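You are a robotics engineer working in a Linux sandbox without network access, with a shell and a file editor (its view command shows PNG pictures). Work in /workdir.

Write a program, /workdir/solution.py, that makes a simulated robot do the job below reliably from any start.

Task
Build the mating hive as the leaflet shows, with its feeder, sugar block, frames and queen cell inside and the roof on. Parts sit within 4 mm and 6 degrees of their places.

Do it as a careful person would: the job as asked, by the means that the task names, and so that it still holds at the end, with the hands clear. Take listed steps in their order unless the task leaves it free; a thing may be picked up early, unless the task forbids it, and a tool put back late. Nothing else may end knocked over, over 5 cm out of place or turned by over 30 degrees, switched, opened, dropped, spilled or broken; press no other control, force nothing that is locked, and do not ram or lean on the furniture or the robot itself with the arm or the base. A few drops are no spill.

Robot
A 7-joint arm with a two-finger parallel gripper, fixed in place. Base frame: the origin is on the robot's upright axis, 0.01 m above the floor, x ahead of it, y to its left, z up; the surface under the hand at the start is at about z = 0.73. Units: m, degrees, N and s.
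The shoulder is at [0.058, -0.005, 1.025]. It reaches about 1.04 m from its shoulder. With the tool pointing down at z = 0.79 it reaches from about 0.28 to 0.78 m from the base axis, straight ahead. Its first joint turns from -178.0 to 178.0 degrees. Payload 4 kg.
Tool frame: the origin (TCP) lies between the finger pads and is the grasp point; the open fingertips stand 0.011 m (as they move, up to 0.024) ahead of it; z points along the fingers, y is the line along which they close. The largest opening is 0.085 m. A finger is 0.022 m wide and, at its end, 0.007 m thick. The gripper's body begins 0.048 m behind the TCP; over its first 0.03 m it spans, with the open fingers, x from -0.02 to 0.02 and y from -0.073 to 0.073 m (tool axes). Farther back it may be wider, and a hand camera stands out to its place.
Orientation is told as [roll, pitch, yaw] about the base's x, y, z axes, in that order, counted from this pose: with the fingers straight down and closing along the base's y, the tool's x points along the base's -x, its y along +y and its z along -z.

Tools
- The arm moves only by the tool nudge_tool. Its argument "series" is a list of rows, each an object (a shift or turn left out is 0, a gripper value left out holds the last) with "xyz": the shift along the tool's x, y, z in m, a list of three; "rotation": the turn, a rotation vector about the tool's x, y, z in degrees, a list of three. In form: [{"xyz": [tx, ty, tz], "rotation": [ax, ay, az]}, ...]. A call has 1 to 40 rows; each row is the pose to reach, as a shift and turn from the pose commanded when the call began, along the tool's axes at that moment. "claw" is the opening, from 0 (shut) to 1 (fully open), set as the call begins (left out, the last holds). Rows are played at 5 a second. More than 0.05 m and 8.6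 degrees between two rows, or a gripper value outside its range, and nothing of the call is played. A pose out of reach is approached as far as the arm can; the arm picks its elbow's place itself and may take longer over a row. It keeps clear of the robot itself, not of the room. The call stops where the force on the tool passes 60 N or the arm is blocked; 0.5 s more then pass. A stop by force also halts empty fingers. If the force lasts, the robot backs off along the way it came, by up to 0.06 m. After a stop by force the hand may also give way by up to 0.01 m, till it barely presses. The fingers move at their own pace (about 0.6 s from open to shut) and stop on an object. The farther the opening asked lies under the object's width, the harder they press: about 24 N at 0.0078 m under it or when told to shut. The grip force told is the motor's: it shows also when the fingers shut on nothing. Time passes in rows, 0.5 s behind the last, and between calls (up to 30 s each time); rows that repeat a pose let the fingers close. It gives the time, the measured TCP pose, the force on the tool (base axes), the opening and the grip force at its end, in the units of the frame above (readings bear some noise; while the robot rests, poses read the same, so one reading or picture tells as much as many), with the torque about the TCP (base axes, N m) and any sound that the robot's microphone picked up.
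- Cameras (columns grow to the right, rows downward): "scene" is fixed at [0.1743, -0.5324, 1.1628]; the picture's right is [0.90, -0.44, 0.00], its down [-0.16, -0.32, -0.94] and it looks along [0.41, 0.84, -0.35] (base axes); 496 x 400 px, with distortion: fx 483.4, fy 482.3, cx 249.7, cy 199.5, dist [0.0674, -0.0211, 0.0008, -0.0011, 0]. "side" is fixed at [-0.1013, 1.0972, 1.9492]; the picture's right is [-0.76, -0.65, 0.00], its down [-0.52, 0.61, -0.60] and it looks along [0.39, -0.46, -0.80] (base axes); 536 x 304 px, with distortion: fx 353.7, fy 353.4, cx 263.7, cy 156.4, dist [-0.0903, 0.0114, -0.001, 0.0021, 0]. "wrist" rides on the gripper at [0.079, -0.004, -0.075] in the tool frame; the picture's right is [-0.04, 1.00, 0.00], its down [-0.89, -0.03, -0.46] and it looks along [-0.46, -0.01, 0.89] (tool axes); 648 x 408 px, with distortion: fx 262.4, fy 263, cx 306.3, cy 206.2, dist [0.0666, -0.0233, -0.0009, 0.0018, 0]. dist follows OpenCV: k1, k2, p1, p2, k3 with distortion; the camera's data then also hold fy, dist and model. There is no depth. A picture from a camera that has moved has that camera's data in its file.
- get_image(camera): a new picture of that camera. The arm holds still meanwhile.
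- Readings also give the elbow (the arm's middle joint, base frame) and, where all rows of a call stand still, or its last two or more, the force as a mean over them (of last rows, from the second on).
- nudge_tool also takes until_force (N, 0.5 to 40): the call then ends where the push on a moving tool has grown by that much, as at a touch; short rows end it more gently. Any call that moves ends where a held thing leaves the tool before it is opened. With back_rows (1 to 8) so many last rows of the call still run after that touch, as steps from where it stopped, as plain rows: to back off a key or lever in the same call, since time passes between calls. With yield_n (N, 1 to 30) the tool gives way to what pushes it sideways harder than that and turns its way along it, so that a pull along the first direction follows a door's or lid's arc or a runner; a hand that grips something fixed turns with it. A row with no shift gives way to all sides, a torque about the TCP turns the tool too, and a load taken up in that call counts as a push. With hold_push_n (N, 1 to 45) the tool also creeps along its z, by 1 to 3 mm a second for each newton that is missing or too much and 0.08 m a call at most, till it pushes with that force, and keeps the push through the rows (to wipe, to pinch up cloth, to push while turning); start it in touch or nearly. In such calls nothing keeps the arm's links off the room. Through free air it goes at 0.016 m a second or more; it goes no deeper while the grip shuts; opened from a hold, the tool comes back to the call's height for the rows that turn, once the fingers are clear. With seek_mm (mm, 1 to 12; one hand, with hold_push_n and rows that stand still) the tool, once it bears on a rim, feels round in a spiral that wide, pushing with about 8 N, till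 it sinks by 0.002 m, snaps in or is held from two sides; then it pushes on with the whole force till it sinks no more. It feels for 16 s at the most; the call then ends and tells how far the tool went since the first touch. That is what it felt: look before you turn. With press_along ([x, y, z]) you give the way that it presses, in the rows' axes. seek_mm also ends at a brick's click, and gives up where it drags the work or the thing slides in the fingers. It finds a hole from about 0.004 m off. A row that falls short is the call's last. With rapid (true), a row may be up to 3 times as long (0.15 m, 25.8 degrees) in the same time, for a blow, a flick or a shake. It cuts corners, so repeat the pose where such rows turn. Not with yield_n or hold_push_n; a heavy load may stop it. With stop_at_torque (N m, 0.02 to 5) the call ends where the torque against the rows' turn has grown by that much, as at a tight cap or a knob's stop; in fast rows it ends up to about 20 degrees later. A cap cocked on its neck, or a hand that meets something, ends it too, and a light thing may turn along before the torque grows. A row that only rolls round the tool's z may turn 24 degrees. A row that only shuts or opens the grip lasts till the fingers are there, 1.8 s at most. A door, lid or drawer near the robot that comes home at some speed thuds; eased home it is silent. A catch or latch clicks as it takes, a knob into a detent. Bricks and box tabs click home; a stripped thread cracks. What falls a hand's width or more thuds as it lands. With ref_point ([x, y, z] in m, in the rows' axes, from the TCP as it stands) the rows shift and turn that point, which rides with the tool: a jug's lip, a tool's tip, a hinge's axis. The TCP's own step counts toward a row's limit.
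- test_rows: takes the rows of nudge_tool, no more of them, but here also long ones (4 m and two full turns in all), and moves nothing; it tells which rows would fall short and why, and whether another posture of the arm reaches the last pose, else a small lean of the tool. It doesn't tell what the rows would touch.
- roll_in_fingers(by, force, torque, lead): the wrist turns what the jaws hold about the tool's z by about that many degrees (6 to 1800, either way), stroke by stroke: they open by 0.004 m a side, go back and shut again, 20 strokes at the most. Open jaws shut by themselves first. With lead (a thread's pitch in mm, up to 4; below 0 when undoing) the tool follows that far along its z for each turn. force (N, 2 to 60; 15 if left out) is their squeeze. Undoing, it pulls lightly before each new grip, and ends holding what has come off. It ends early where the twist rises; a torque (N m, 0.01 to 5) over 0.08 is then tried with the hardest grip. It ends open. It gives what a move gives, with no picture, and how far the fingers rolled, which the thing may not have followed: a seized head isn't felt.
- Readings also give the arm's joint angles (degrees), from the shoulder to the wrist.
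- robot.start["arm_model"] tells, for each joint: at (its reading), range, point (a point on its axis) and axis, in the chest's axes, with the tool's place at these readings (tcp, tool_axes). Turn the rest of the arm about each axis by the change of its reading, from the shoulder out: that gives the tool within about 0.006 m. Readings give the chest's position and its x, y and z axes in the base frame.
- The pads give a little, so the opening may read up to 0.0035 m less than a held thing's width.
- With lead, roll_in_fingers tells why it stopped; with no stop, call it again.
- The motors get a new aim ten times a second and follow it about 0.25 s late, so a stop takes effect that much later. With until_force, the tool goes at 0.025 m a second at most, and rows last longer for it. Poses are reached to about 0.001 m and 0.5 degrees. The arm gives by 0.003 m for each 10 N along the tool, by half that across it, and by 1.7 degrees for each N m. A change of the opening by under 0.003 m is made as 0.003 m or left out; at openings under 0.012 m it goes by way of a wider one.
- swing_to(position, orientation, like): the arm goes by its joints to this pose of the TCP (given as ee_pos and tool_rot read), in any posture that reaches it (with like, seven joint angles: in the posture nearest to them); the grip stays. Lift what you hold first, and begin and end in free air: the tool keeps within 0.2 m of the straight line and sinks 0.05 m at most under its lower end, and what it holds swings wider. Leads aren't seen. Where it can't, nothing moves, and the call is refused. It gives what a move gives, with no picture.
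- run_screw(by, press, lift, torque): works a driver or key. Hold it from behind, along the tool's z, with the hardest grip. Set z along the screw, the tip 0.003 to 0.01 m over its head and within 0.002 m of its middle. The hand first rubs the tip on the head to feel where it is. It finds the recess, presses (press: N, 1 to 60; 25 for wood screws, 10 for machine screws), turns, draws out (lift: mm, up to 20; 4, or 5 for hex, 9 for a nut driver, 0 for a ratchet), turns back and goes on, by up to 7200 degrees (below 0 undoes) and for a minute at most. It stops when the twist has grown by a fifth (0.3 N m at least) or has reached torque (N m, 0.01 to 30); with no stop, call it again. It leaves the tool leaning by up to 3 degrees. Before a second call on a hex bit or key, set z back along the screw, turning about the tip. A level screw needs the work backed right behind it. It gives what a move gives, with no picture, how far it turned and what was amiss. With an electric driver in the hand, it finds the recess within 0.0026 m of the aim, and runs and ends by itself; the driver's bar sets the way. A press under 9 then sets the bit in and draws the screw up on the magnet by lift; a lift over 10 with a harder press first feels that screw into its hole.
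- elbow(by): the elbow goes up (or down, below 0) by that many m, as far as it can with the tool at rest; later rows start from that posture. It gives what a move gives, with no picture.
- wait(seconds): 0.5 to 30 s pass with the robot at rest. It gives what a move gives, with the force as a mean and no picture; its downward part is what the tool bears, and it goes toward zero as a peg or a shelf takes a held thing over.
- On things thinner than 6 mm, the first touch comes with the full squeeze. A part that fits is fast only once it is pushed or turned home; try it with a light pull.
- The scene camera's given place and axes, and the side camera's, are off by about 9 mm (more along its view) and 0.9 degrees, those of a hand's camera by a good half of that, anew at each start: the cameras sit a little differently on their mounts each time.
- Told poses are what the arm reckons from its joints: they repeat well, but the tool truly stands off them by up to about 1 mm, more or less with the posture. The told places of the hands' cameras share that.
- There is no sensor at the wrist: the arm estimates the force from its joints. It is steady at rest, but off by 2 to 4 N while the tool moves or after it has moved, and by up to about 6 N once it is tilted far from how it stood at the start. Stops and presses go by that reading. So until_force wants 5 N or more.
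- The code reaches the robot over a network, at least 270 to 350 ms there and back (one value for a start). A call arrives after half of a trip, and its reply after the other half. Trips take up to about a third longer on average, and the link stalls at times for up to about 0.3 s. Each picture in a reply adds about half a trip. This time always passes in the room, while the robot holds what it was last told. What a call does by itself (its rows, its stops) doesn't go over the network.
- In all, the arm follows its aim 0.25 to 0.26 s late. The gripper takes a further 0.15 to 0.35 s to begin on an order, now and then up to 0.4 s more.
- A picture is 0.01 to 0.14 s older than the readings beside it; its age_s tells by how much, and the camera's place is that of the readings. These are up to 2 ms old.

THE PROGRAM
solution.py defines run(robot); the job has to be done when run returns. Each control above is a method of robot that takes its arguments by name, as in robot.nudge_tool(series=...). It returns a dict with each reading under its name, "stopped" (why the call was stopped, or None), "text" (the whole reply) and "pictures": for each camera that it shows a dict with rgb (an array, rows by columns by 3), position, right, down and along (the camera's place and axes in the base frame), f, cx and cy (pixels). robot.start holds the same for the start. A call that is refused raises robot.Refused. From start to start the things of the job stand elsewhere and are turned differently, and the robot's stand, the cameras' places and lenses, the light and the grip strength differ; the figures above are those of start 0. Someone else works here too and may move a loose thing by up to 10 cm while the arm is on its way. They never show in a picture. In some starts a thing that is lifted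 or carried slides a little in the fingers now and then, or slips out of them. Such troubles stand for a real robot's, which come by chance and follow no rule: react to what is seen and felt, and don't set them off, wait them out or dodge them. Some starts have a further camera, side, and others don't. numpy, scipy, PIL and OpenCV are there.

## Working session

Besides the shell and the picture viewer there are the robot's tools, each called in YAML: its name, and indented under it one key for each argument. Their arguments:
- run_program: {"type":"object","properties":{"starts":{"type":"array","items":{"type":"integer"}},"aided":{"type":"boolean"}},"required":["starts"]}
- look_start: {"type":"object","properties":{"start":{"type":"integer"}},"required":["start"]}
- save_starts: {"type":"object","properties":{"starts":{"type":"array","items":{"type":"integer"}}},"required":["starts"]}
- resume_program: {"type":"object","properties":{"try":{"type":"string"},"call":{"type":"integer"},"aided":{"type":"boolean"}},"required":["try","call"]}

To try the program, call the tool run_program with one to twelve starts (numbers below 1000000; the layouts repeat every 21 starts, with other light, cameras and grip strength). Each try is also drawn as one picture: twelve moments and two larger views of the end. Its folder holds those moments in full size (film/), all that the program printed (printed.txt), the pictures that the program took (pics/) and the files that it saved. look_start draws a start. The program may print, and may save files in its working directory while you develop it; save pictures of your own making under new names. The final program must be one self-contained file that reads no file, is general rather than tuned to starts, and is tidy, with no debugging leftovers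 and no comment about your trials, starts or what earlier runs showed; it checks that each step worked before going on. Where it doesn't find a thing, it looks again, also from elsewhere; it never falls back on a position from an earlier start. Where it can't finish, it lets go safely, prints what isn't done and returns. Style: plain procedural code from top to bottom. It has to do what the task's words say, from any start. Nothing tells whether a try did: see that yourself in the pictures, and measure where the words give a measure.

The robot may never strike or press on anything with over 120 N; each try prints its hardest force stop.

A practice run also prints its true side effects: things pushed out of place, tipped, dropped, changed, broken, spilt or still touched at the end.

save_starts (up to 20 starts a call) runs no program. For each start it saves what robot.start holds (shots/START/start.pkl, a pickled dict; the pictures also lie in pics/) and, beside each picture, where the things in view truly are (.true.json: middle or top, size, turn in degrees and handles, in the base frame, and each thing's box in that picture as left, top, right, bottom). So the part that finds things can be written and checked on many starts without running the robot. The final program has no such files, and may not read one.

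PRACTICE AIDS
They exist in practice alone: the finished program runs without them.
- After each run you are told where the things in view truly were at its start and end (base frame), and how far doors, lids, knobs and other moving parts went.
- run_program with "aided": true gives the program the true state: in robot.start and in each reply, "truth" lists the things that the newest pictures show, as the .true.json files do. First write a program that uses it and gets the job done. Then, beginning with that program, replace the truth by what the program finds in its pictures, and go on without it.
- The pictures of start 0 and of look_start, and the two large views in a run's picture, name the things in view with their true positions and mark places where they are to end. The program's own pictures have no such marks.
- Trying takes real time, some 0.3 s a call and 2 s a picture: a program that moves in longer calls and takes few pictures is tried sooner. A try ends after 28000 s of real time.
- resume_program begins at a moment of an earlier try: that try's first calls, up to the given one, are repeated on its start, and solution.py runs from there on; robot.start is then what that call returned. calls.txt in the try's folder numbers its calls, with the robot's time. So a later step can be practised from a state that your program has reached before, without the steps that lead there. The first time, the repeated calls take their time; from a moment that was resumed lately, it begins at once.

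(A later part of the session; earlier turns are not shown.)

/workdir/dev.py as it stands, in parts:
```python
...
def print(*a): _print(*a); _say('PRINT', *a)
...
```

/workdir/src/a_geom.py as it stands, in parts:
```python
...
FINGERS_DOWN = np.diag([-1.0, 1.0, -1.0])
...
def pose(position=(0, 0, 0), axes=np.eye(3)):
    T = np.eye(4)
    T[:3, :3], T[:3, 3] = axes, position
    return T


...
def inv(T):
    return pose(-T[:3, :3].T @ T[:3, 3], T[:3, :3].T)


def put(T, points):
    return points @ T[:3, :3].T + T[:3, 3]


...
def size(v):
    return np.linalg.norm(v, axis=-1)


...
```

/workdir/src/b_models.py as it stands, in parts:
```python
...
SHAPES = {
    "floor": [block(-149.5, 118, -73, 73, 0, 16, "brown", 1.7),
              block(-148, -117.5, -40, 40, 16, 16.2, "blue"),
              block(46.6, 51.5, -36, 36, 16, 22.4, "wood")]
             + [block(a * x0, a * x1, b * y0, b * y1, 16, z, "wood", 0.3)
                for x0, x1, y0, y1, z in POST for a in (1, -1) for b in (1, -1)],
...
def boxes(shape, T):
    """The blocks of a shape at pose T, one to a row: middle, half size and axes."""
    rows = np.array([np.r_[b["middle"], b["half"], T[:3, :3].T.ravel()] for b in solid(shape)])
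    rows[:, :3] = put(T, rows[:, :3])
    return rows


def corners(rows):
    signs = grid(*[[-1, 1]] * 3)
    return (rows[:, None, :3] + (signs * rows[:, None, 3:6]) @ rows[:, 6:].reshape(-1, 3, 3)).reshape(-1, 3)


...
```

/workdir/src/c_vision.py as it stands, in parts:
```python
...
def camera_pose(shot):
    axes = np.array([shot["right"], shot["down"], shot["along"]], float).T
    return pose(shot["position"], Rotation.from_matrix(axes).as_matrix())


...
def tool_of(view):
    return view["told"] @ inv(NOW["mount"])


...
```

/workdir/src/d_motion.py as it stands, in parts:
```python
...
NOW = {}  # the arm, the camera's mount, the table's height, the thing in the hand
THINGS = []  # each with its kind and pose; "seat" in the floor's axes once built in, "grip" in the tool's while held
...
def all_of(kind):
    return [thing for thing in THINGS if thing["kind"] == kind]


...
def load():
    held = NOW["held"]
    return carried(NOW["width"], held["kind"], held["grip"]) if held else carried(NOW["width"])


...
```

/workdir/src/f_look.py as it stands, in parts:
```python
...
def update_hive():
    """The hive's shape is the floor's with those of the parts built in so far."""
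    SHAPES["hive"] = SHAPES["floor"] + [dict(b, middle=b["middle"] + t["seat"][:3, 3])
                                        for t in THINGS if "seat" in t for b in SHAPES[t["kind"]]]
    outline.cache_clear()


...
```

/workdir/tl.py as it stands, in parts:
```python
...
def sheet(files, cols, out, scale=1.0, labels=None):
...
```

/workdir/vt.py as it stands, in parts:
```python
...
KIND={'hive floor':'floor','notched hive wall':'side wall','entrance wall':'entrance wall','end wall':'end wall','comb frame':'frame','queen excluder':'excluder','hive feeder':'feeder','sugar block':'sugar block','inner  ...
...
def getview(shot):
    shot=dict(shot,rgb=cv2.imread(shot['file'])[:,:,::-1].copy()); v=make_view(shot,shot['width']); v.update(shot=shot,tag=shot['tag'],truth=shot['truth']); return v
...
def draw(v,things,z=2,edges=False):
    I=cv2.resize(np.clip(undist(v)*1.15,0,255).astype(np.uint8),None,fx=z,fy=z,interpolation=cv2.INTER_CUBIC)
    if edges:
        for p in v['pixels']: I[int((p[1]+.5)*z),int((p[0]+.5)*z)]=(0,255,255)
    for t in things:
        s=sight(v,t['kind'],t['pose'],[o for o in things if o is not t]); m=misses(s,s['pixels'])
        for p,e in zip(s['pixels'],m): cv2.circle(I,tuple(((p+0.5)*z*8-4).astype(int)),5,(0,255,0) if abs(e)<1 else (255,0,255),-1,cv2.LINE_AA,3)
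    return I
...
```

run_program:
  starts: [5,7,9,11]
  aided: true

```text
start 5: the program ran to its end; ended at 335 s after 163 calls; force stops 0; side effects: nuc back is still touched; picture: runs/012_start5/film.png
truly, at the start (base frame, m): hive floor middle [0.763, -0.026, 0.794], turned 90.0 degrees; notched hive wall middle [0.758, 0.356, 0.791], turned 110.0 degrees; notched hive wall middle [0.801, 0.372, 0.791], turned 110.0 degrees; entrance wall middle [0.621, 0.411, 0.791], turned 110.0 degrees; end wall middle [0.648, 0.336, 0.791], turned 110.0 degrees; comb frame middle [0.634, 0.374, 0.785], turned 110.0 degrees; comb frame middle [0.662, 0.299, 0.785], turned 110.0 degrees; comb frame middle [0.69, 0.224, 0.785], turned 110.0 degrees; queen excluder middle [0.676, 0.261, 0.785], turned 110.0 degrees; hive feeder middle [0.621, -0.137, 0.762], turned -173.0 degrees; sugar block middle [0.918, 0.173, 0.769], turned -121.0 degrees; inner cover middle [0.684, -0.333, 0.744], turned -95.0 degrees; queen cell middle [0.644, 0.134, 0.754], turned -137.0 degrees; feed hole bung middle [0.611, 0.07, 0.771], turned -71.0 degrees; hive roof middle [0.902, -0.371, 0.765], turned -98.0 degrees; plug block middle [0.593, 0.068, 0.75], turned 8.0 degrees
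truly, at the end (base frame, m): hive floor middle [0.763, -0.026, 0.794], turned 90.0 degrees; notched hive wall middle [0.759, 0.356, 0.791], turned 110.0 degrees; notched hive wall middle [0.801, 0.372, 0.791], turned 110.0 degrees; entrance wall middle [0.621, 0.411, 0.791], turned 110.0 degrees; end wall middle [0.647, 0.335, 0.8], turned 111.0 degrees; comb frame middle [0.635, 0.374, 0.785], turned 110.0 degrees; comb frame middle [0.662, 0.299, 0.785], turned 110.0 degrees; comb frame middle [0.69, 0.224, 0.785], turned 110.0 degrees; queen excluder middle [0.676, 0.261, 0.785], turned 110.0 degrees; hive feeder middle [0.762, 0.066, 0.778], turned -90.0 degrees; sugar block middle [0.762, 0.066, 0.789], turned 90.0 degrees; inner cover middle [0.684, -0.333, 0.744], turned -95.0 degrees; queen cell middle [0.644, 0.134, 0.754], turned -137.0 degrees; feed hole bung middle [0.611, 0.07, 0.771], turned -71.0 degrees; hive roof middle [0.902, -0.371, 0.765], turned -98.0 degrees; hive parts stand middle [0.702, 0.335, 0.748], turned -70.0 degrees
sugar block: the arm was stopped: stopped in row 11: the held thing left the tool; the commanded pose is now the measured one
end wall: the end wall can't be placed with this grip
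end wall can't be placed with this grip

During handling of the above exception, another exception occurred:

Traceback (most recent call last):
  File "solution.py", line 1453, in run
    try: _run(L)
         ~~~~^^^
  File "solution.py", line 1388, in run
    if not do_step(robot, steps[k:]):
           ~~~~~~~^^^^^^^^^^^^^^^^^^
  File "solution.py", line 1368, in do_step
    put_down(robot, [plan["origin"]])
    ~~~~~~~~^^^^^^^^^^^^^^^^^^^^^^^^^
  File "solution.py", line 1320, in put_down
    lower_in(robot, place)
    ~~~~~~~~^^^^^^^^^^^^^^
  File "solution.py", line 1303, in lower_in
    raise Trouble(f"the {held['kind']} doesn't go in")
<run_path>.Trouble: the end wall doesn't go in

real 268 cpu 22 pictures 62 sim 335

start 7: the program ran to its end; ended at 1044 s after 510 calls; force stops 0; side effects: nuc cover is still touched; nuc bung is still touched; picture: runs/012_start7/film.png
truly, at the start (base frame, m): hive floor middle [0.709, -0.097, 0.793], turned -105.0 degrees; notched hive wall middle [0.803, 0.211, 0.79], turned 79.0 degrees; notched hive wall middle [0.847, 0.202, 0.79], turned 79.0 degrees; entrance wall middle [0.699, 0.252, 0.79], turned 79.0 degrees; end wall middle [0.707, 0.332, 0.79], turned 79.0 degrees; comb frame middle [0.706, 0.291, 0.784], turned 79.0 degrees; comb frame middle [0.691, 0.212, 0.784], turned 79.0 degrees; comb frame middle [0.676, 0.134, 0.784], turned 79.0 degrees; queen excluder middle [0.683, 0.173, 0.784], turned -100.0 degrees; hive feeder middle [0.512, 0.187, 0.761], turned 145.0 degrees; sugar block middle [0.441, -0.003, 0.768], turned -120.0 degrees; inner cover middle [0.45, -0.351, 0.743], turned -89.0 degrees; queen cell middle [0.339, -0.321, 0.753], turned 92.0 degrees; feed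 hole bung middle [0.433, -0.174, 0.77], turned 62.0 degrees; hive roof middle [0.631, -0.44, 0.765], turned 72.0 degrees; hive parts stand middle [0.744, 0.222, 0.747], turned -101.0 degrees
truly, at the end (base frame, m): hive floor middle [0.661, -0.084, 0.793], turned -157.0 degrees; notched hive wall middle [0.669, -0.146, 0.798], turned -157.0 degrees; notched hive wall middle [0.623, -0.036, 0.798], turned -157.0 degrees; entrance wall middle [0.743, -0.049, 0.798], turned 22.0 degrees; end wall middle [0.549, -0.132, 0.798], turned 23.0 degrees; comb frame middle [0.65, -0.09, 0.804], turned 23.0 degrees; comb frame middle [0.715, -0.062, 0.804], turned 23.0 degrees; comb frame middle [0.682, -0.076, 0.804], turned 23.0 degrees; queen excluder middle [0.621, -0.102, 0.804], turned 23.0 degrees; hive feeder middle [0.561, 0.154, 0.76], turned 147.0 degrees; sugar block middle [0.58, -0.127, 0.784], turned -156.0 degrees; inner cover middle [0.591, -0.048, 0.896], turned -99.0 degrees; queen cell middle [0.339, -0.321, 0.753], turned 92.0 degrees; feed hole bung middle [0.58, -0.119, 0.904], turned 81.0 degrees; hive roof middle [0.631, -0.44, 0.765], turned 72.0 degrees; plug block middle [0.442, -0.158, 0.749], turned -122.0 degrees
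feeder: the arm was stopped: stopped in row 7: the held thing left the tool; the commanded pose is now the measured one
not done: ('feeder', 75.5, 0, 16) tipped
bung: the arm was stopped: it fell short
bung: the floor has moved
bung: the floor has moved
bung: the floor has moved
bung: the floor has moved
bung: the floor has moved
bung: the floor has moved
bung: the floor has moved
not done: ('bung', 71.8, 0, 116.4)
Traceback (most recent call last):
  File "solution.py", line 1453, in run
    try: _run(L)
         ~~~~^^^
  File "solution.py", line 1388, in run
    if not do_step(robot, steps[k:]):
           ~~~~~~~^^^^^^^^^^^^^^^^^^
  File "solution.py", line 1353, in do_step
    place = put_down(robot, [plan["place"]] if plan.get("parking") else hive_places(step))
                                               ^^^^
UnboundLocalError: cannot access local variable 'plan' where it is not associated with a value

real 977 cpu 85 pictures 187 sim 1044

start 9: the program ran to its end; ended at 617 s after 312 calls; force stops 0; side effects: nuc side2 is still touched; picture: runs/012_start9/film.png
truly, at the start (base frame, m): hive floor middle [0.678, 0.019, 0.808], turned -78.0 degrees; notched hive wall middle [0.644, 0.315, 0.805], turned 100.0 degrees; notched hive wall middle [0.688, 0.323, 0.805], turned 100.0 degrees; entrance wall middle [0.532, 0.316, 0.805], turned 100.0 degrees; end wall middle [0.518, 0.395, 0.805], turned -79.0 degrees; comb frame middle [0.525, 0.356, 0.798], turned -81.0 degrees; comb frame middle [0.539, 0.277, 0.798], turned 100.0 degrees; comb frame middle [0.552, 0.198, 0.798], turned 100.0 degrees; queen excluder middle [0.546, 0.237, 0.798], turned 100.0 degrees; hive feeder middle [0.824, -0.113, 0.776], turned -25.0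 degrees; sugar block middle [0.482, 0.09, 0.783], turned -22.0 degrees; inner cover middle [0.583, -0.353, 0.758], turned -49.0 degrees; queen cell middle [0.546, -0.125, 0.768], turned -175.0 degrees; feed hole bung middle [0.505, -0.079, 0.785], turned -168.0 degrees; hive roof middle [0.827, -0.272, 0.779], turned -179.0 degrees; plug block middle [0.507, -0.061, 0.764], turned -97.0 degrees
truly, at the end (base frame, m): hive floor middle [0.677, 0.019, 0.808], turned -77.0 degrees; notched hive wall middle [0.739, 0.017, 0.813], turned -77.0 degrees; notched hive wall middle [0.621, 0.0, 0.988], turned -77.0 degrees; entrance wall middle [0.657, 0.105, 0.813], turned 103.0 degrees; end wall middle [0.704, -0.099, 0.813], turned -77.0 degrees; comb frame middle [0.524, 0.355, 0.798], turned -81.0 degrees; comb frame middle [0.538, 0.277, 0.798], turned 100.0 degrees; comb frame middle [0.552, 0.198, 0.798], turned 100.0 degrees; queen excluder middle [0.545, 0.237, 0.798], turned 100.0 degrees; hive feeder middle [0.698, -0.07, 0.792], turned -77.0 degrees; sugar block middle [0.697, -0.071, 0.803], turned 103.0 degrees; inner cover middle [0.583, -0.353, 0.758], turned -49.0 degrees; queen cell middle [0.546, -0.125, 0.768], turned -175.0 degrees; feed hole bung middle [0.505, -0.079, 0.785], turned -168.0 degrees; hive roof middle [0.827, -0.272, 0.779], turned -179.0 degrees; plug block middle [0.507, -0.061, 0.764], turned -97.0 degrees
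side wall: the side wall doesn't go in
side wall: the arm was stopped: it fell short
side wall: the side wall doesn't go in

    raise Trouble(f"the {held['kind']} doesn't go in")
<run_path>.Trouble: the side wall doesn't go in

During handling of the above exception, another exception occurred:

Traceback (most recent call last):
  File "solution.py", line 1453, in run
    try: _run(L)
         ~~~~^^^
  File "solution.py", line 1388, in run
    if not do_step(robot, steps[k:]):
           ~~~~~~~^^^^^^^^^^^^^^^^^^
  File "solution.py", line 1368, in do_step
    put_down(robot, [plan["origin"]])
    ~~~~~~~~^^^^^^^^^^^^^^^^^^^^^^^^^
  File "solution.py", line 1315, in put_down
    raise Trouble(f"the {held['kind']} can't be placed with this grip")
<run_path>.Trouble: the side wall can't be placed with this grip

real 602 cpu 39 pictures 120 sim 616

start 11: the program ran to its end; ended at 1001 s after 492 calls; force stops 0; side effects: nuc cover is still touched; nuc bung is still touched; picture: runs/012_start11/film.png
truly, at the start (base frame, m): hive floor middle [0.77, 0.056, 0.796], turned -177.0 degrees; notched hive wall middle [0.672, 0.388, 0.793], turned 98.0 degrees; notched hive wall middle [0.717, 0.395, 0.793], turned 98.0 degrees; entrance wall middle [0.549, 0.472, 0.793], turned 98.0 degrees; end wall middle [0.561, 0.393, 0.793], turned 98.0 degrees; comb frame middle [0.555, 0.432, 0.787], turned 98.0 degrees; comb frame middle [0.566, 0.353, 0.787], turned 98.0 degrees; comb frame middle [0.578, 0.274, 0.787], turned 98.0 degrees; queen excluder middle [0.572, 0.313, 0.787], turned 98.0 degrees; hive feeder middle [0.714, -0.108, 0.764], turned -70.0 degrees; sugar block middle [0.574, -0.072, 0.771], turned 16.0 degrees; inner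 cover middle [0.608, -0.318, 0.746], turned -89.0 degrees; queen cell middle [0.486, -0.018, 0.756], turned 16.0 degrees; feed hole bung middle [0.552, 0.086, 0.773], turned 122.0 degrees; hive roof middle [0.811, -0.367, 0.767], turned 105.0 degrees; plug block middle [0.534, 0.087, 0.752], turned -3.0 degrees
truly, at the end (base frame, m): hive floor middle [0.767, 0.051, 0.796], turned 149.0 degrees; notched hive wall middle [0.785, 0.11, 0.801], turned 149.0 degrees; notched hive wall middle [0.723, 0.008, 0.801], turned 149.0 degrees; entrance wall middle [0.843, 0.005, 0.801], turned 149.0 degrees; end wall middle [0.664, 0.113, 0.801], turned 149.0 degrees; comb frame middle [0.819, 0.02, 0.807], turned 149.0 degrees; comb frame middle [0.788, 0.038, 0.807], turned 149.0 degrees; comb frame middle [0.757, 0.057, 0.807], turned 149.0 degrees; queen excluder middle [0.731, 0.073, 0.807], turned 149.0 degrees; hive feeder middle [0.69, 0.098, 0.78], turned 148.0 degrees; sugar block middle [0.69, 0.098, 0.791], turned 149.0 degrees; inner cover middle [0.691, 0.023, 0.905], turned 89.0 degrees; queen cell middle [0.486, -0.018, 0.756], turned 16.0 degrees; feed hole bung middle [0.692, 0.095, 0.906], turned -91.0 degrees; hive roof middle [0.811, -0.367, 0.767], turned 105.0 degrees; plug block middle [0.534, 0.087, 0.752], turned -3.0 degrees
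bung: the arm was stopped: it fell short
bung: the floor has moved
bung: the floor has moved
bung: the floor has moved
bung: the floor has moved
bung: the floor has moved
bung: the floor has moved
bung: the floor has moved
not done: ('bung', 71.8, 0, 116.4)
Traceback (most recent call last):
  File "solution.py", line 1453, in run
    try: _run(L)
         ~~~~^^^
  File "solution.py", line 1388, in run
    if not do_step(robot, steps[k:]):
           ~~~~~~~^^^^^^^^^^^^^^^^^^
  File "solution.py", line 1353, in do_step
    place = put_down(robot, [plan["place"]] if plan.get("parking") else hive_places(step))
                                               ^^^^
UnboundLocalError: cannot access local variable 'plan' where it is not associated with a value

real 946 cpu 69 pictures 180 sim 1001
```

```bash
cd /workdir && grep -h "LOST\|SEEK\|SLID" runs/012_start{5,7,11}/trace.txt | cut -c1-250 | head -20; echo; awk '/PLAN \(.end wall/{f=1} f' runs/012_start5/trace.txt | cut -c1-170 | head -24
```

```text
  41   98.8   grip 0.41/141/0.45 [-0.1  0.4 -1.2 -0.0 -0.0 -0.0] 0.58/146/0.58 [ 0.5  1.7 -3.0  0.8 -0.0  0.2] SLID pic 16
  57  132.3 LOST sugar block [-15.2   5.3 193.7] 112.20680544846017
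  60  136.9 SEEK sugar block [  -5.2  -11.9 -112.4   -2.1   -1.7   13.9] {'name': 'sugar block', 'centre': [0.918, 0.182, 0.769], 'size': [0.037, 0.072, 0.072], 'yaw': -108.0, 'tilt': 0, 'foot_top_z': [0.733, 0.805]}
 114  260.0   grip 0.58/88/0.85 [-0.5  0.2  0.1  0.0 -0.1 -0.2] 0.82/63/0.93 [-0.4 -5.4  4.0 -2.5  0.1  0.0] SLID pic 39
 120  274.4   grip 0.71/72/0.90 [-0.1 -0.4 -0.0 -0.0  0.1  0.1] 0.85/54/0.97 [-0.1  2.8  0.4  2.0  0.1 -0.1] SLID pic 41
 150  315.9   grip 0.62/40/0.95 [ 0.3  1.3  0.0  0.0 -0.0 -0.1] 0.78/71/0.85 [-0.4  2.7 -3.5  0.5  0.2 -0.2] SLID pic 56
 162  333.1   grip 0.81/67/0.91 [ 0.1 -0.3  0.0  0.0 -0.0  0.0] 0.92/59/0.98 [ 0.1  1.3  0.5  1.4  0.0 -0.1] SLID pic 62
  35   78.5 LOST feeder [ -0.5   0.5 118.5] 64.32492063687279
  39   84.8 SEEK feeder [-60.1  -0.5 -64.7   0.1   0.0   1.8] {'name': 'hive feeder', 'centre': [0.561, 0.154, 0.76], 'size': [0.047, 0.085, 0.058], 'yaw': 147.0, 'tilt': 81, 'foot_top_z': [0.732, 0.788]}
  62  135.7   grip 0.73/77/0.92 [-0.1  0.3 -0.0  0.0  0.0 -0.2] 0.89/73/0.94 [-0.1 -0.8 -0.4 -1.3 -0.0 -0.0] SLID pic 23
  83  179.5   grip 0.68/61/1.00 [ 0.2 -0.1 -0.2 -0.0 -0.0  0.1] 0.95/63/1.00 [ 0.9 -4.1  1.8 -2.4 -0.3  0.3] SLID pic 30
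 112  244.7 PLAN ('side wall', 0, 59.95, 16) cost 0.6 width 9.2 tilt 5 SLIDE q [  7.8  52.7  24.6  43.7 -18.4  81.5  -6.3]
 180  398.7   grip 0.75/183/0.99 [-0.3 -0.3 -0.4  0.4  0.1 -0.2] 0.86/185/0.99 [ 0.2  0.5  0.5  1.0  0.0 -0.1] SLID pic 60
 350  757.0   grip 0.62/86/0.90 [ 0.3  0.2  0.3  0.0  0.0 -0.0] 0.74/85/0.90 [-1.0  0.2  0.0 -0.0  5.1  0.0] SLID pic 116
 354  761.9 SEEK floor [ 0.3  0.3  0.0 -0.1  0.2 -0.5] {'name': 'hive floor', 'centre': [0.661, -0.084, 0.793], 'size': [0.268, 0.146, 0.122], 'yaw': -157.0, 'tilt': 0, 'foot_top_z': [0.732, 0.854]}
 360  769.9 SEEK floor [ 0.0  0.0 -0.4  0.0  0.0  0.0] {'name': 'hive floor', 'centre': [0.661, -0.084, 0.793], 'size': [0.268, 0.146, 0.122], 'yaw': -157.0, 'tilt': 0, 'foot_top_z': [0.732, 0.854]}
 366  778.4 SEEK floor [ 0.0  0.0 -0.4  0.0  0.0  0.0] {'name': 'hive floor', 'centre': [0.661, -0.084, 0.793], 'size': [0.268, 0.146, 0.122], 'yaw': -157.0, 'tilt': 0, 'foot_top_z': [0.732, 0.854]}
 376  792.4 SEEK floor [ 0.0  0.0 -0.4  0.0  0.0  0.0] {'name': 'hive floor', 'centre': [0.661, -0.084, 0.793], 'size': [0.268, 0.146, 0.122], 'yaw': -157.0, 'tilt': 0, 'foot_top_z': [0.732, 0.854]}
 382  805.4 SEEK floor [ 0.0  0.0 -0.4  0.0  0.0  0.0] {'name': 'hive floor', 'centre': [0.661, -0.084, 0.793], 'size': [0.268, 0.146, 0.122], 'yaw': -157.0, 'tilt': 0, 'foot_top_z': [0.732, 0.854]}
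 388  818.4 SEEK floor [ 0.0  0.0 -0.4  0.0  0.0  0.0] {'name': 'hive floor', 'centre': [0.661, -0.084, 0.793], 'size': [0.268, 0.146, 0.122], 'yaw': -157.0, 'tilt': 0, 'foot_top_z': [0.732, 0.854]}

 105  244.8 PLAN ('end wall', 104.85, 0, 16) cost 2.5 width 9.2 tilt 15  q [ 1.1 44.7 -1.3 58.5  1.0 66.8 -2.6]
 108  250.2   confirm end wall 0.81/81/1.00 [-2.1  0.1  0.1  0.0 -0.0 -0.1] pic 37
 111  254.3   track end wall 0.99/89/1.00 [ 0.4 -0.2 -0.1 -0.0 -0.0  0.1] pic 38
 113  260.0  closed 9.2 of 9.2 F [-3.1 -0.5  1.7]
 114  260.0   grip 0.58/88/0.85 [-0.5  0.2  0.1  0.0 -0.1 -0.2] 0.82/63/0.93 [-0.4 -5.4  4.0 -2.5  0.1  0.0] SLID pic 39
 115  264.4 PRINT end wall: the end wall can't be placed with this grip
 117  265.8   grip 0.79/61/0.98 [ 0.0 -0.7 -0.0 -0.0 -0.0  0.1] 0.86/55/0.98 [ 0.1  2.4  0.8  1.8  0.0 -0.0]  pic 40
 117  265.8   confirm stand 0.76/286/0.93 [ 1.7 -0.6 -1.1 -0.1  0.1 -0.0] pic 40
 120  274.4   grip 0.71/72/0.90 [-0.1 -0.4 -0.0 -0.0  0.1  0.1] 0.85/54/0.97 [-0.1  2.8  0.4  2.0  0.1 -0.1] SLID pic 41
 120  274.4   track stand 0.69/306/0.94 [ 0.6 -0.3  0.0  0.0 -0.0 -0.0] pic 41
 120  274.4  aim [-0.5  0.4 -0.6 -2.1 -0.0  0.1] arm [ 0.1  0.0  0.1 -0.2  0.1 -0.0] F [-3.3 -0.6  0.3]
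 122  276.2   grip 0.86/55/0.98 [ 0.0  0.2  0.0  0.0 -0.0 -0.0] 0.83/55/0.98 [ 0.0  0.2  0.4  0.1  0.0 -0.0]  pic 42
 122  276.2   track stand 0.71/305/0.93 [-0.2  0.1 -0.3  0.0  0.0 -0.1] pic 42
 122  276.2  aim [ 0.2 -0.2 -0.3 -0.0 -0.0 -0.1] arm [-0.0  0.4  1.0  0.0  0.1 -0.1] F [ 0.1 -0.2 -0.3]
 124  281.2   grip 0.87/56/0.95 [ 0.0  0.3 -0.1  0.0  0.1 -0.1] 0.90/53/0.97 [ 0.0  2.8 -1.8  0.7  0.0 -0.1]  pic 43
 124  281.2   track stand 0.75/257/0.98 [ 0.4  0.2  0.1  0.1 -0.0  0.1] pic 43
 124  281.2  lowered, left 9.6 free [ 0.1  0.5  9.4  0.2  0.3 -0.2] arm [-0.0  0.3  0.1  0.1  0.2 -0.1] F [-2.4  0.1 -0.6]
 126  283.4   grip 0.85/56/0.95 [-0.0  1.3 -0.1  0.0  0.1 -0.1] 0.90/53/0.97 [-0.0  2.7 -1.9  0.6  0.1 -0.1]  pic 44
 126  283.4   track stand 0.75/257/0.99 [-0.1  0.0 -0.0  0.1 -0.0  0.0] pic 44
 126  283.4  lowered, left 8.8 STOP [ 0.1  1.4  8.5  0.3  0.3 -0.3] arm [ 0.1  0.1 -0.0  0.1  0.2 -0.1] F [-2.9  0.5 -0.2]
 128  285.4   grip 0.83/56/0.95 [ 0.0  1.2 -0.1  0.0  0.1 -0.1] 0.89/54/0.98 [ 0.0  2.6 -1.5  0.6  0.0 -0.1]  pic 45
 128  285.4   track stand 0.78/278/0.95 [ 0.0 -0.3  0.2 -0.1  0.0 -0.1] pic 45
 128  285.4  aim [-0.5 -0.6  0.2 -0.1 -0.1  0.1] arm [ 0.3  0.5 -0.4  0.0  0.2 -0.1] F [-2.2  1.8 -2.1]
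 130  288.7   grip 0.82/56/0.93 [-0.0  1.2 -0.1  0.0  0.1 -0.1] 0.87/62/0.97 [-0.1  2.6 -2.5 -0.2  0.0  0.0]  pic 46
```

```bash
cd /workdir && for s in 7 11; do awk '/PLAN \(.bung/{f=1} f' runs/012_start$s/trace.txt | cut -c1-170 | sed -n 7,19p; echo; done; python - <<'E'
import pickle
for s in (7,11):
  L=pickle.load(open(f'runs/012_start{s}/log.pkl','rb'))
  for i,(n,kw,r,x) in enumerate(L):
    if 'seek_mm' in kw: print(L[i-1][2]['ee_pos'], r['text'].split('\n')[:4], r['text'].split('\n')[12:], L[i+1][2]['ee_pos'], L[i+1][1]['series'][-1])
E
```

```text
 323  698.1   confirm floor 0.79/593/0.86 [ 0.1 -0.0 -0.1 -0.0  0.0  0.1] pic 109
 326  702.1   grip 0.74/87/0.95 [ 0.2 -0.0  0.5  0.0  0.0  0.0] 0.75/88/0.95 [ 0.2 -0.3  0.7 -0.3  0.0 -0.0]  pic 110
 326  702.1   track floor 0.77/563/0.86 [-0.1 -0.0 -0.0  0.0  0.0  0.0] pic 110
 326  702.1   guide cover 0.78/249/1.00 [-0.0  0.1 -0.2 -0.0  0.0 -0.2] pic 110
 326  702.1  aim [ 0.1  0.1 -0.4 -0.0 -0.1  0.0] arm [-0.2  0.5 -0.8  0.0 -0.1  0.0] F [-0.5  0.3  1.6]
 328  706.1   grip 0.69/86/0.88 [ 0.2 -0.1  0.5  0.0 -0.0  0.0] 0.69/86/0.88 [ 0.2 -0.3  0.8 -0.3  0.0  0.0]  pic 111
 328  706.1   track floor 0.78/513/0.86 [ 0.1 -0.1 -0.2  0.1 -0.1  0.0] pic 111
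 328  706.1  lowered, left 3.4 free [-0.2 -0.6  3.4  0.0 -0.3  0.1] arm [-0.3  0.0  2.2 -0.0 -0.1  0.1] F [-1.1  1.1  7.3]
 330  708.7   grip 0.74/87/0.89 [ 0.2 -0.0  0.5  0.0  0.0  0.0] 0.75/87/0.89 [ 0.2 -0.3  0.8 -0.4  0.0  0.0]  pic 112
 330  708.7   track floor 0.76/511/0.87 [ 0.3  0.0  0.0 -0.0 -0.0 -0.0] pic 112
 330  708.7  lowered, left 3.2 STOP [-0.0 -0.5  3.1  0.0 -0.3  0.0] arm [-0.3  0.1 -0.0 -0.0 -0.1  0.0] F [-0.2  0.6  1.7]
 331  720.4 !! nudge_tool stopped in row 3: it sank and bears again, or is held from two sides; the commanded pose is now the measured one []
 331  720.4  lowered, left 0.4 STOP [ 1.1  0.9  1.4 -0.2  0.1 -0.4] arm [0.0 0.0 0.0 0.0 0.0 0.0] F [-0.2  0.8  1.6]

 307  669.9   confirm floor 0.75/210/0.97 [-0.2 -0.1  0.4 -0.1  0.0 -0.1] pic 104
 310  673.9   grip 0.72/87/0.58 [ 0.0 -0.2 -0.3 -0.0  0.0  0.0] 0.72/86/0.59 [-0.3 -0.2 -0.6 -0.0  0.4  0.0]  pic 105
 310  673.9   track floor 0.77/183/0.98 [ 0.1 -0.1 -0.0  0.0  0.0  0.0] pic 105
 310  673.9   guide cover 0.87/162/0.98 [ 0.0 -0.0 -0.0  0.0  0.0  0.0] pic 105
 310  673.9  aim [-0.3  0.1 -0.1 -0.0 -0.0  0.0] arm [-1.0 -0.2 -0.6  0.1  0.1 -0.2] F [ 0.6 -1.7 -1.4]
 312  677.8   grip 0.69/88/0.52 [-0.2 -0.0 -0.8 -0.0 -0.0  0.0] 0.70/88/0.54 [-0.4 -0.0 -1.2  0.0 -0.7  0.0]  pic 106
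 312  677.8   track floor 0.73/169/0.99 [-0.3 -0.1  0.1 -0.0  0.0  0.0] pic 106
 312  677.8  lowered, left 3.9 free [-0.5  0.1  3.9  0.1  0.2 -0.2] arm [-0.6 -0.1  3.4  0.1  0.1 -0.2] F [-1.8 -0.5  5.2]
 314  679.7   grip 0.72/88/0.70 [-0.2  0.0 -0.8 -0.0 -0.0  0.0] 0.71/88/0.70 [-0.4  0.0 -1.3  0.0 -0.7  0.0]  pic 107
 314  679.7   track floor 0.73/169/1.00 [-0.1 -0.0  0.0 -0.0  0.0 -0.0] pic 107
 314  679.7  lowered, left 3.9 free [-0.6  0.2  3.9  0.2  0.1 -0.2] arm [-0.8  0.0  5.9  0.2  0.0 -0.2] F [-2.7 -0.8  7.8]
 315  697.4  lowered, left -1.0 free [-1.5  0.8 -0.2  0.4  0.2  0.6] arm [0.0 0.0 0.0 0.0 0.0 0.0] F [-1.5  1.1  7.1]
 320  712.6 pressed [ 0.5 -1.0 -0.9] [-12.5  -2.2  34.3] None
Traceback (most recent call last):
  File "<stdin>", line 5, in <module>
KeyError: 'ee_pos'
```

```bash
cd /workdir && python - <<'E'
import pickle,glob,re
for s in (7,11):
  L=pickle.load(open(f'runs/012_start{s}/log.pkl','rb'))
  for i,(n,kw,r,x) in enumerate(L):
    if 'seek_mm' in kw:
      for n,kw,r,x in L[i:i+8]: print(n,{k:v for k,v in kw.items() if k not in('series','press_along')},r.get('ee_pos'),r.get('wrist_force'),r.get('gripper_width'),[t[:150] for t in r['text'].split('\n')[12:]])
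      break
S=set()
for f in glob.glob('runs/0*/log.pkl'):
  for l in pickle.load(open(f,'rb')):
    if isinstance(l,tuple) and l[0]!='get_image':
      for t in l[2]['text'].split('\n')[12:]: S.add(l[0]+' '+re.sub(r'[\d.]+(, [\d.]+)*','N',t)[:170])
print('\n'.join(sorted(S)))
E
ls runs/012_start5/pics | head -5; ls runs/012_start5/pics | wc -l
```

```text
nudge_tool {'hold_push_n': 12, 'seek_mm': 3} [0.5813, -0.1162, 0.8804] [-0.2, 0.8, 1.6] 0.0336 ['chest position: [0.0, -0.0, 1.0249]', 'chest axes: [[1.0, 0.0, 0.0], [0.0, 1.0, 0.0], [0.0, 0.0, 1.0]]', 'stopped in row 3: it sank and bears again, or is held from two sides; the commanded pose is now the measured one']
nudge_tool {'claw': 0.4658823529411764} [0.5813, -0.1162, 0.8804] [0.0, 0.9, 1.3] 0.0392 ['chest axes: [[1.0, 0.0, 0.0], [0.0, 1.0, 0.0], [0.0, 0.0, 1.0]]']
nudge_tool {} [0.5812, -0.116, 0.9109] [-0.1, 0.8, 1.5] 0.0392 []
nudge_tool {'claw': 0.0} [0.5813, -0.116, 0.9109] [-0.2, 0.8, 1.4] 0.0 ['chest axes: [[1.0, 0.0, 0.0], [0.0, 1.0, 0.0], [0.0, 0.0, 1.0]]']
nudge_tool {'until_force': 40} [0.581, -0.1174, 0.8944] [-1.8, 1.7, 6.9] 0.0 []
nudge_tool {'until_force': 40} [0.5816, -0.1183, 0.8917] [-8.2, 2.1, 32.7] 0.0 []
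nudge_tool {} [0.5808, -0.1172, 0.8975] [-0.3, 1.8, 1.0] 0.0 []
nudge_tool {} [0.5814, -0.1179, 0.9171] [1.5, 0.3, 0.6] 0.0 []
nudge_tool {'hold_push_n': 12, 'seek_mm': 3} [0.6921, 0.0958, 0.8829] [-1.5, 1.1, 7.1] 0.0336 ['chest position: [-0.0003, 0.0001, 1.0244]', 'chest axes: [[1.0, 0.0, 0.0002], [0.0, 1.0, 0.0], [-0.0002, 0.0, 1.0]]']
nudge_tool {'claw': 0.4658823529411764} [0.6919, 0.0957, 0.883] [0.3, -0.7, -1.5] 0.0395 ['chest axes: [[1.0, 0.0, 0.0], [0.0, 1.0, 0.0], [0.0, 0.0, 1.0]]']
nudge_tool {} [0.6925, 0.0944, 0.9077] [0.0, -0.1, -0.6] 0.0395 []
nudge_tool {'claw': 0.0} [0.6925, 0.0945, 0.9075] [-0.1, -0.2, -0.6] 0.0 ['chest axes: [[1.0, 0.0, 0.0], [0.0, 1.0, 0.0], [0.0, 0.0, 1.0]]']
nudge_tool {'until_force': 40} [0.6932, 0.0933, 0.8953] [-2.6, -0.7, 9.3] 0.0 []
nudge_tool {'until_force': 40} [0.6932, 0.0935, 0.8948] [-12.5, -2.2, 34.3] 0.0 []
nudge_tool {} [0.6934, 0.0936, 0.8951] [-0.5, -0.3, 1.6] 0.0 []
nudge_tool {} [0.6934, 0.0929, 0.9205] [-2.0, 0.7, -2.0] 0.0 []
nudge_tool chest axes: [[N, -N], [N], [N]]
nudge_tool chest axes: [[N], [N], [-N]]
nudge_tool chest axes: [[N], [N], [N]]
nudge_tool chest position: [-N]
nudge_tool chest position: [N, -N]
nudge_tool heard: thud
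nudge_tool stopped in row N: it sank and bears again, or is held from two sides; the commanded pose is now the measured one
nudge_tool stopped in row N: the force on the tool changed by as much as was asked; the commanded pose now lies on the row's line, as far along as the tool got
nudge_tool stopped in row N: the held thing left the tool; the commanded pose is now the measured one
000_scene.json
000_scene.png
000_side.json
000_side.png
000_wrist.json
130
```

```bash
cd /workdir && cat >> vt.py <<'E'
def pics(d):
    L=pickle.load(open(d+'/log.pkl','rb')); files=sorted(glob.glob(d+'/pics/*_wrist.png'),key=lambda f:int(f.split('/')[-1].split('_')[0])); st=L[0][2]
    tool=pose(st['ee_pos'],Rotation.from_euler('xyz',st['tool_rot'],degrees=True).as_matrix()@FINGERS_DOWN)
    mount=inv(tool)@camera_pose(st['pictures']['wrist'])
    G=[l for l in L if l[0]=='get_image' and 'wrist' in l[2]['pictures']]; files=files[len(files)-len(G):]
    return [None]+[dict(r['pictures']['wrist'],file=f,tag=x['tag'],truth=r.get('truth'),width=x['width'],x=x,mount=mount,start=st) for f,(n,kw,r,x) in zip(files,G)]
def restore(shot):
    x=shot['x']; THINGS[:]=[dict(t) for t in x['things']]; NOW.update({'mount':shot['mount'],'eye fix':x['fix'],'table':x['table'],'tool':x['tool'],'aim':x['tool'],'width':x['width'],'held':([t for t in THINGS if t['held']]+[None])[0]})
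    update_hive(); NOW['view']=getview(shot); return NOW['view']
E
cat > t.py <<'E'
exec(open('vt.py').read())
P=pics('runs/012_start5'); ims=[]
v=restore(P[39]); h=NOW['held']; h['pose']=tool_of(v)@h['grip']; ims.append(draw(v,[h],3)[150:1100,620:1250])
v=restore(P[44]); h=NOW['held']; h['pose']=tool_of(v)@h['grip']; ims.append(draw(v,[h],3)[150:1100,620:1250])
tl.sheet(ims,2,'v/a.png',0.8)
E
python t.py
```

```text
(no output)
```

View /workdir/v/a.png

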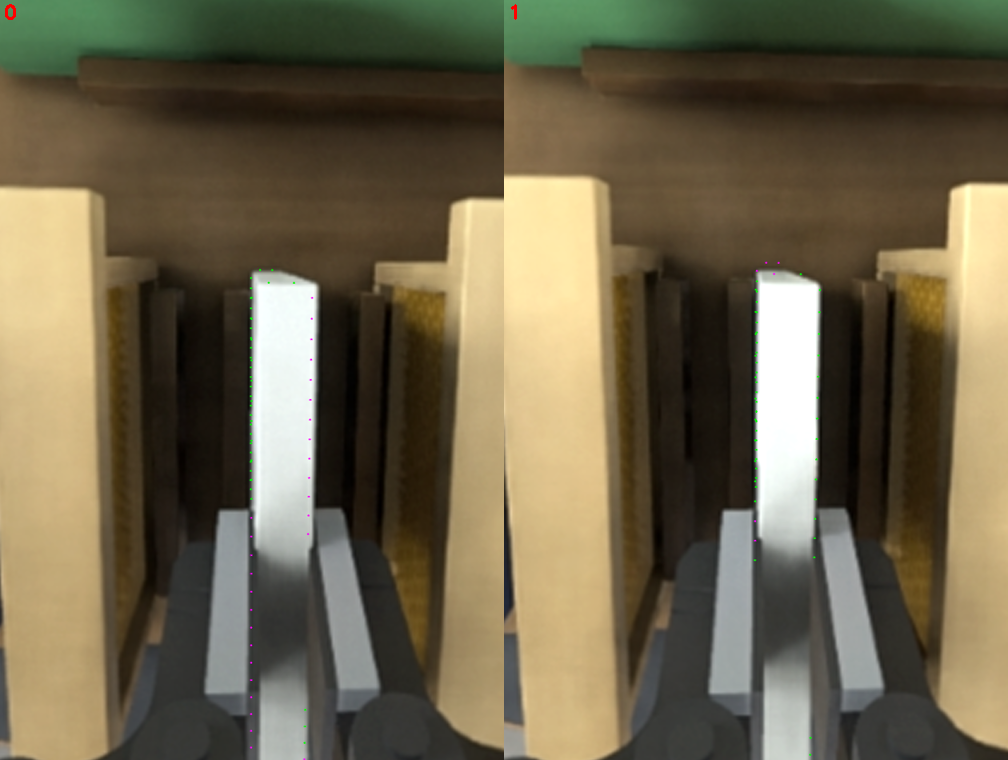

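```bash
cd /workdir && cat > g1.py <<'E'
exec(open('vt.py').read())
np.set_printoptions(precision=0,floatmode='fixed')
for d in sys.argv[1:]:
    L=pickle.load(open(d+'/log.pkl','rb')); n=0; last=None
    for name,kw,r,x in L:
        if name!='get_image': continue
        n+=1; H=[t for t in x['things'] if t['held']]
        if not H: last=None; continue
        h=H[0]; C=corners(boxes(SHAPES[h['kind']],np.eye(4))); c=(C.min(0)+C.max(0))/2
        T=[t for t in r.get('truth') or [] if KIND.get(t['name'])==h['kind'] and size(t['centre']-put(h['pose'],c))<0.04]
        if not T: continue
        p=put(inv(x['tool']),np.array(T[0]['centre']))*1e3; e=(T[0]['centre']-put(h['pose'],c))@h['pose'][:3,:3]*1e3
        if last is not None and size(p-last[0])>1.9: print(d[5:],h['kind'],'pic',last[1],n,'k',n-first,'t %.0f-%.0f'%(last[2],r['t'] if 't' in r else 0),'moved(tool)',p-last[0],'tilt',last[3],T[0]['tilt'],'z %.0f'%((h['pose'][2,3]-x['table'])*1e3))
        if last is None: first=n
        last=(p,n,r.get('t',0),T[0]['tilt'])
E
python g1.py runs/010_* runs/012_* | awk '$0 !~ /k (1[0-9]|2[0-9]|3[0-9]|4[0-9]|[6-9]) /' | cut -c1-130 | head -40
```

```text
010_start0 frame pic 75 76 k 4 t 0-0 moved(tool) [ -1. -36.   1.] tilt 1 0 z 28
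010_start0 roof pic 142 143 k 1 t 0-0 moved(tool) [2. 0. 0.] tilt 0 0 z 161
010_start2 frame pic 74 75 k 4 t 0-0 moved(tool) [-1. 36. -0.] tilt 0 0 z 28
010_start2 frame pic 82 83 k 4 t 0-0 moved(tool) [ 1. 36.  0.] tilt 0 0 z 28
010_start2 excluder pic 87 88 k 1 t 0-0 moved(tool) [1. 1. 7.] tilt 0 0 z 160
012_start11 frame pic 74 75 k 4 t 0-0 moved(tool) [ 1. 36.  0.] tilt 1 0 z 28
012_start11 frame pic 82 83 k 4 t 0-0 moved(tool) [-1. 35. -0.] tilt 1 0 z 28
012_start11 bung pic 176 177 k 67 t 0-0 moved(tool) [-0.  1. -2.] tilt 8 2 z 160
012_start5 feeder pic 15 16 k 3 t 0-0 moved(tool) [-1.  1.  4.] tilt 0 0 z 20
012_start5 sugar block pic 25 26 k 1 t 0-0 moved(tool) [0. 4. 3.] tilt 0 0 z 22
012_start5 end wall pic 42 43 k 4 t 0-0 moved(tool) [-0.  0.  3.] tilt 1 1 z 16
012_start7 frame pic 79 80 k 4 t 0-0 moved(tool) [  1. -35.   0.] tilt 1 0 z 28
012_start7 bung pic 175 176 k 61 t 0-0 moved(tool) [-0.  2.  0.] tilt 3 5 z 290
012_start9 side wall pic 53 54 k 1 t 0-0 moved(tool) [ 0. -1.  5.] tilt 0 0 z 160
012_start9 side wall pic 57 58 k 5 t 0-0 moved(tool) [-6.  0. -4.] tilt 3 14 z 88
012_start9 side wall pic 96 97 k 1 t 0-0 moved(tool) [ 0. -0.  8.] tilt 0 3 z 160
012_start9 side wall pic 99 100 k 4 t 0-0 moved(tool) [-7. -0. -8.] tilt 1 16 z 80
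```

```bash
cd /workdir && grep -h "PLAN\|lowered\|PLACED" runs/012_start9/trace.txt | sed 's/ q .*//; s/ F .*//' | cut -c12-140 | head -36
```

```text
 PLAN ('feeder', 75.5, 0, 16) cost 15.6 width 2.9 tilt 15 
  lowered, left 2.3 free [ 0.1 -0.0  2.2  0.1 -0.1  0.1] arm [ 0.3 -0.3 -0.4  0.1 -0.1  0.1]
  lowered, left 0.6 free [ 0.3  0.7  0.3  0.3 -0.0  0.1] arm [ 0.3  0.4  1.9  0.2 -0.1  0.0]
 PLACED feeder [1.0 1.5 0.2] tilt 0 z 0.016
 PLAN ('sugar block', 75.5, 0, 20) cost 0.7 width 37.0 tilt 0 
  lowered, left 41.9 free [-0.8  0.3 41.8  0.2  0.0 -0.1] arm [-0.5 -0.1 -0.1  0.1  0.0 -0.1]
  lowered, left 0.1 free [-0.5 -0.2  0.1 -0.0  0.0 -0.1] arm [-0.3 -0.6  2.3 -0.1  0.0 -0.1]
 PLACED sugar block [-0.7 -0.2  0.4] tilt 0 z 0.02
 PLAN ('end wall', 104.85, 0, 16) cost 1.4 width 9.2 tilt 5 
  lowered, left 87.8 free [ 0.1  0.3 87.7 -0.1 -0.1 -0.0] arm [-0.3  0.6 -0.8 -0.1 -0.0 -0.0]
  lowered, left 0.9 free [ 0.4  0.6  0.8  0.0 -0.0 -0.1] arm [ 0.4  0.8  2.8 -0.0  0.1 -0.1]
 PLACED end wall [1.0 1.6 0.7] tilt 0 z 0.016
 PLAN ('entrance wall', -104.85, 0, 16) cost 0.0 width 9.2 tilt 0 
  lowered, left 88.9 free [ 0.1 -1.2 88.8 -0.1 -0.1 -0.0] arm [ 0.1 -0.9  0.5 -0.1 -0.1  0.1]
  lowered, left 0.6 free [-0.3 -0.7  0.5 -0.1 -0.1 -0.2] arm [-0.2 -0.8  2.1 -0.1 -0.1  0.0]
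 PLACED entrance wall [-1.0 -1.2  0.2] tilt 0 z 0.016
 PLAN ('side wall', 0, 59.95, 16) cost 6.9 width 9.4 tilt 10 
  lowered, left 87.4 free [-0.2  0.6 87.4  0.2  0.0 -0.0] arm [-0.1  0.6 -0.7  0.1  0.0 -0.1]
  lowered, left 0.3 free [ 0.1  0.6  0.2  0.1 -0.1 -0.1] arm [ 0.0  0.9  2.1  0.3  0.0 -0.1]
 PLACED side wall [-0.2  1.0  0.3] tilt 1 z 0.016
 PLAN ('side wall', 0, -59.95, 16) cost 2.4 width 9.4 tilt 15 
  lowered, left 90.4 free [-0.5  0.1 89.9  0.1  0.3  0.1] arm [1.5 0.3 2.8 0.1 0.2 0.0]
  lowered, left 70.5 STOP [ 5.7 -0.4 70.4  0.1 -0.0 -0.6] arm [ 5.1  0.1  0.0  0.2 -0.1 -0.2]
  lowered, left 72.5 STOP [-20.1   0.7  57.2   0.3   7.9  -0.1] arm [3.2 0.2 0.3 0.2 0.1 0.2]
  lowered, left 65.2 STOP [ 1.9  0.5 64.7  0.4  0.3 -0.3] arm [ 2.4  0.0  0.0  0.4  0.3 -0.2]
  lowered, left 57.6 STOP [ 1.7  0.6 56.6  0.6  0.6 -0.2] arm [ 3.5  0.0 -0.1  0.6  0.6 -0.3]
  lowered, left 50.3 STOP [ 1.2  1.9 49.1  0.6  0.7 -0.1] arm [ 3.5  0.8 -0.0  0.6  0.6 -0.2]
  lowered, left 55.9 STOP [ 0.3  1.9 54.7  0.9  0.7 -0.7] arm [ 1.9 -0.4 -0.0  0.9  0.6 -0.4]
  lowered, left 52.8 STOP [ 1.0  3.7 51.6  0.9  0.7 -0.4] arm [ 2.2  0.9  0.1  1.0  0.6 -0.1]
  lowered, left 49.7 STOP [-2.5  1.8 48.2  1.0  0.8 -0.7] arm [-1.3 -0.6  0.1  1.1  0.7 -0.3]
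  lowered, left 56.3 STOP [-0.8  2.0 55.0  1.2  0.7 -0.2] arm [ 0.6 -1.4  0.1  1.3  0.7  0.2]
  lowered, left 64.1 STOP [ 1.3  0.6 63.3  0.6  0.5  0.6] arm [ 1.4 -1.4 -0.1  0.6  0.5  0.7]
  lowered, left 16.7 free [ 2.5 -0.9 14.9 -0.8 -1.0  0.7] arm [ 0.7  3.8  4.9 -0.8 -1.0  0.8]
  lowered, left 14.4 free [ 1.6 -0.8 13.6 -0.8 -0.5  0.7] arm [ 0.5  3.6  4.3 -0.8 -0.5  0.6]
  lowered, left 2.8 free [ 2.0 -0.7  2.0 -0.9 -0.5  0.6] arm [ 0.7  3.4  4.4 -0.9 -0.5  0.6]
 PLAN ('side wall', 0, -59.95, 16) cost 2.4 width 9.4 tilt 15 
```

```bash
cd /workdir && grep "grip" runs/012_start9/trace.txt | grep -E "pic (53|54|55|57|58|96|97)$" | cut -c12-150; cat > t.py <<'E'
exec(open('vt.py').read())
P=pics('runs/012_start9'); ims=[]
for k in (46,53,54,58):
    v=restore(P[k]); h=NOW['held']; h['pose']=tool_of(v)@h['grip']; ims.append(draw(v,[h],2)[:700,480:780])
tl.sheet(ims,4,'v/a.png',1)
E
python t.py
```

```text
   grip 0.76/144/0.83 [ 0.6  0.0 -0.3  0.0  0.0 -0.1] 0.77/144/0.83 [ 0.4  0.0 -0.6 -0.0  0.2 -0.1]  pic 53
   grip 0.62/143/0.79 [-0.9 -0.6 -0.3 -0.1  0.0 -0.2] 0.70/142/0.94 [ 4.6 -0.6 -7.6 -0.2 -2.4 -0.2]  pic 54
   grip 0.57/145/0.80 [-0.9 -0.7 -0.3 -0.1  0.0 -0.1] 0.67/141/0.91 [ 2.3 -0.0 -8.9  0.0  0.0  0.0] SLID pic 55
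   grip 0.62/140/0.92 [-1.0 -0.1 -0.0 -0.0  0.0  0.0] 0.61/144/0.91 [ 5.1  0.2 -4.8  0.0 -3.6 -0.1]  pic 57
   grip 0.63/141/0.80 [ 0.5 -0.3 -0.2 -0.1  0.0 -0.4] 0.73/134/0.78 [-15.3  -0.3  -0.8  -0.2   8.6  -0.4]  pic 58
   grip 0.62/145/0.71 [ 0.6  0.1  0.2 -0.0 -0.0  0.1] 0.67/131/0.93 [  6.4   0.1  -9.3   0.1 -11.7  -0.0]  pic 96
   grip 0.50/143/0.69 [-0.1 -0.4  0.0 -0.1  0.0 -0.3] 0.66/133/0.84 [ -7.0   0.2 -13.7   0.0  -3.6   0.1] SLID pic 97
```

View /workdir/v/a.png

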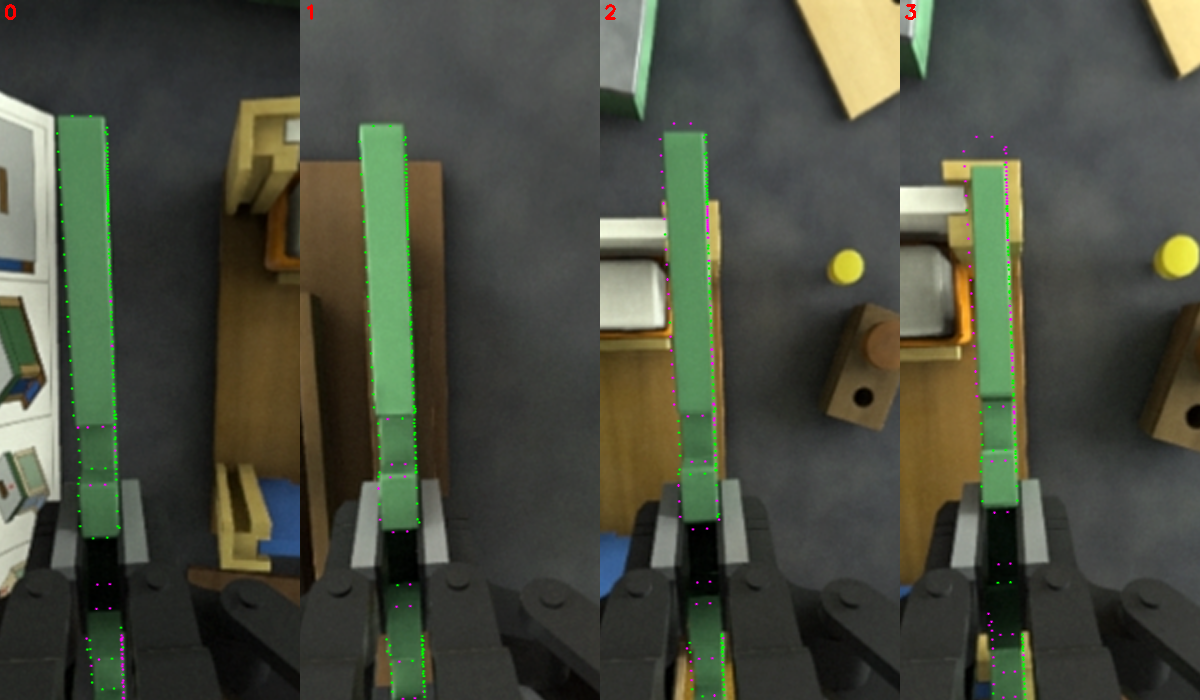

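```bash
cd /workdir && cat > t.py <<'E'
exec(open('vt.py').read())
P=pics('runs/012_start11'); ims=[]
for k in (84,85):
    v=restore(P[k]); h=all_of('stand')[0]; I=draw(v,[h],2); I=np.clip(I*1.5,0,255).astype(np.uint8); ims.append(I[:620,100:1200])
tl.sheet(ims,1,'v/a.png',0.9)
E
python t.py; grep -A16 "it sank" runs/012_start7/trace.txt | cut -c1-140 | sed -n 3,9p
```

```text
 336  734.7 pressed [ 0.6 -0.5 -1.2] [-8.2  2.1 32.7] None
 337  736.5 PRINT bung: the arm was stopped: it fell short
 337  736.5 PLAN ('bung', 71.8, 0, 116.4) cost 3.3 width 33.8 tilt 0  q [  2.4  39.2  26.1  81.4 -17.6  63.5 -40.4]
 341  744.2   confirm bung 0.84/60/1.00 [ 0.9  0.5 -0.9  0.0 -0.0 -0.0] pic 113
 344  746.9   track bung 0.81/58/1.00 [-0.1 -0.0 -0.2  0.0 -0.0 -0.0] pic 114
 346  753.0  closed 33.6 of 33.8 F [-0.2  1.1  1.6]
 347  753.0   grip 0.66/87/0.82 [-0.3  0.1 -0.2  0.0 -0.0 -0.0] 0.74/87/0.84 [ 0.3  0.2  0.3 -0.0 -1.8 -0.0]  pic 115
```

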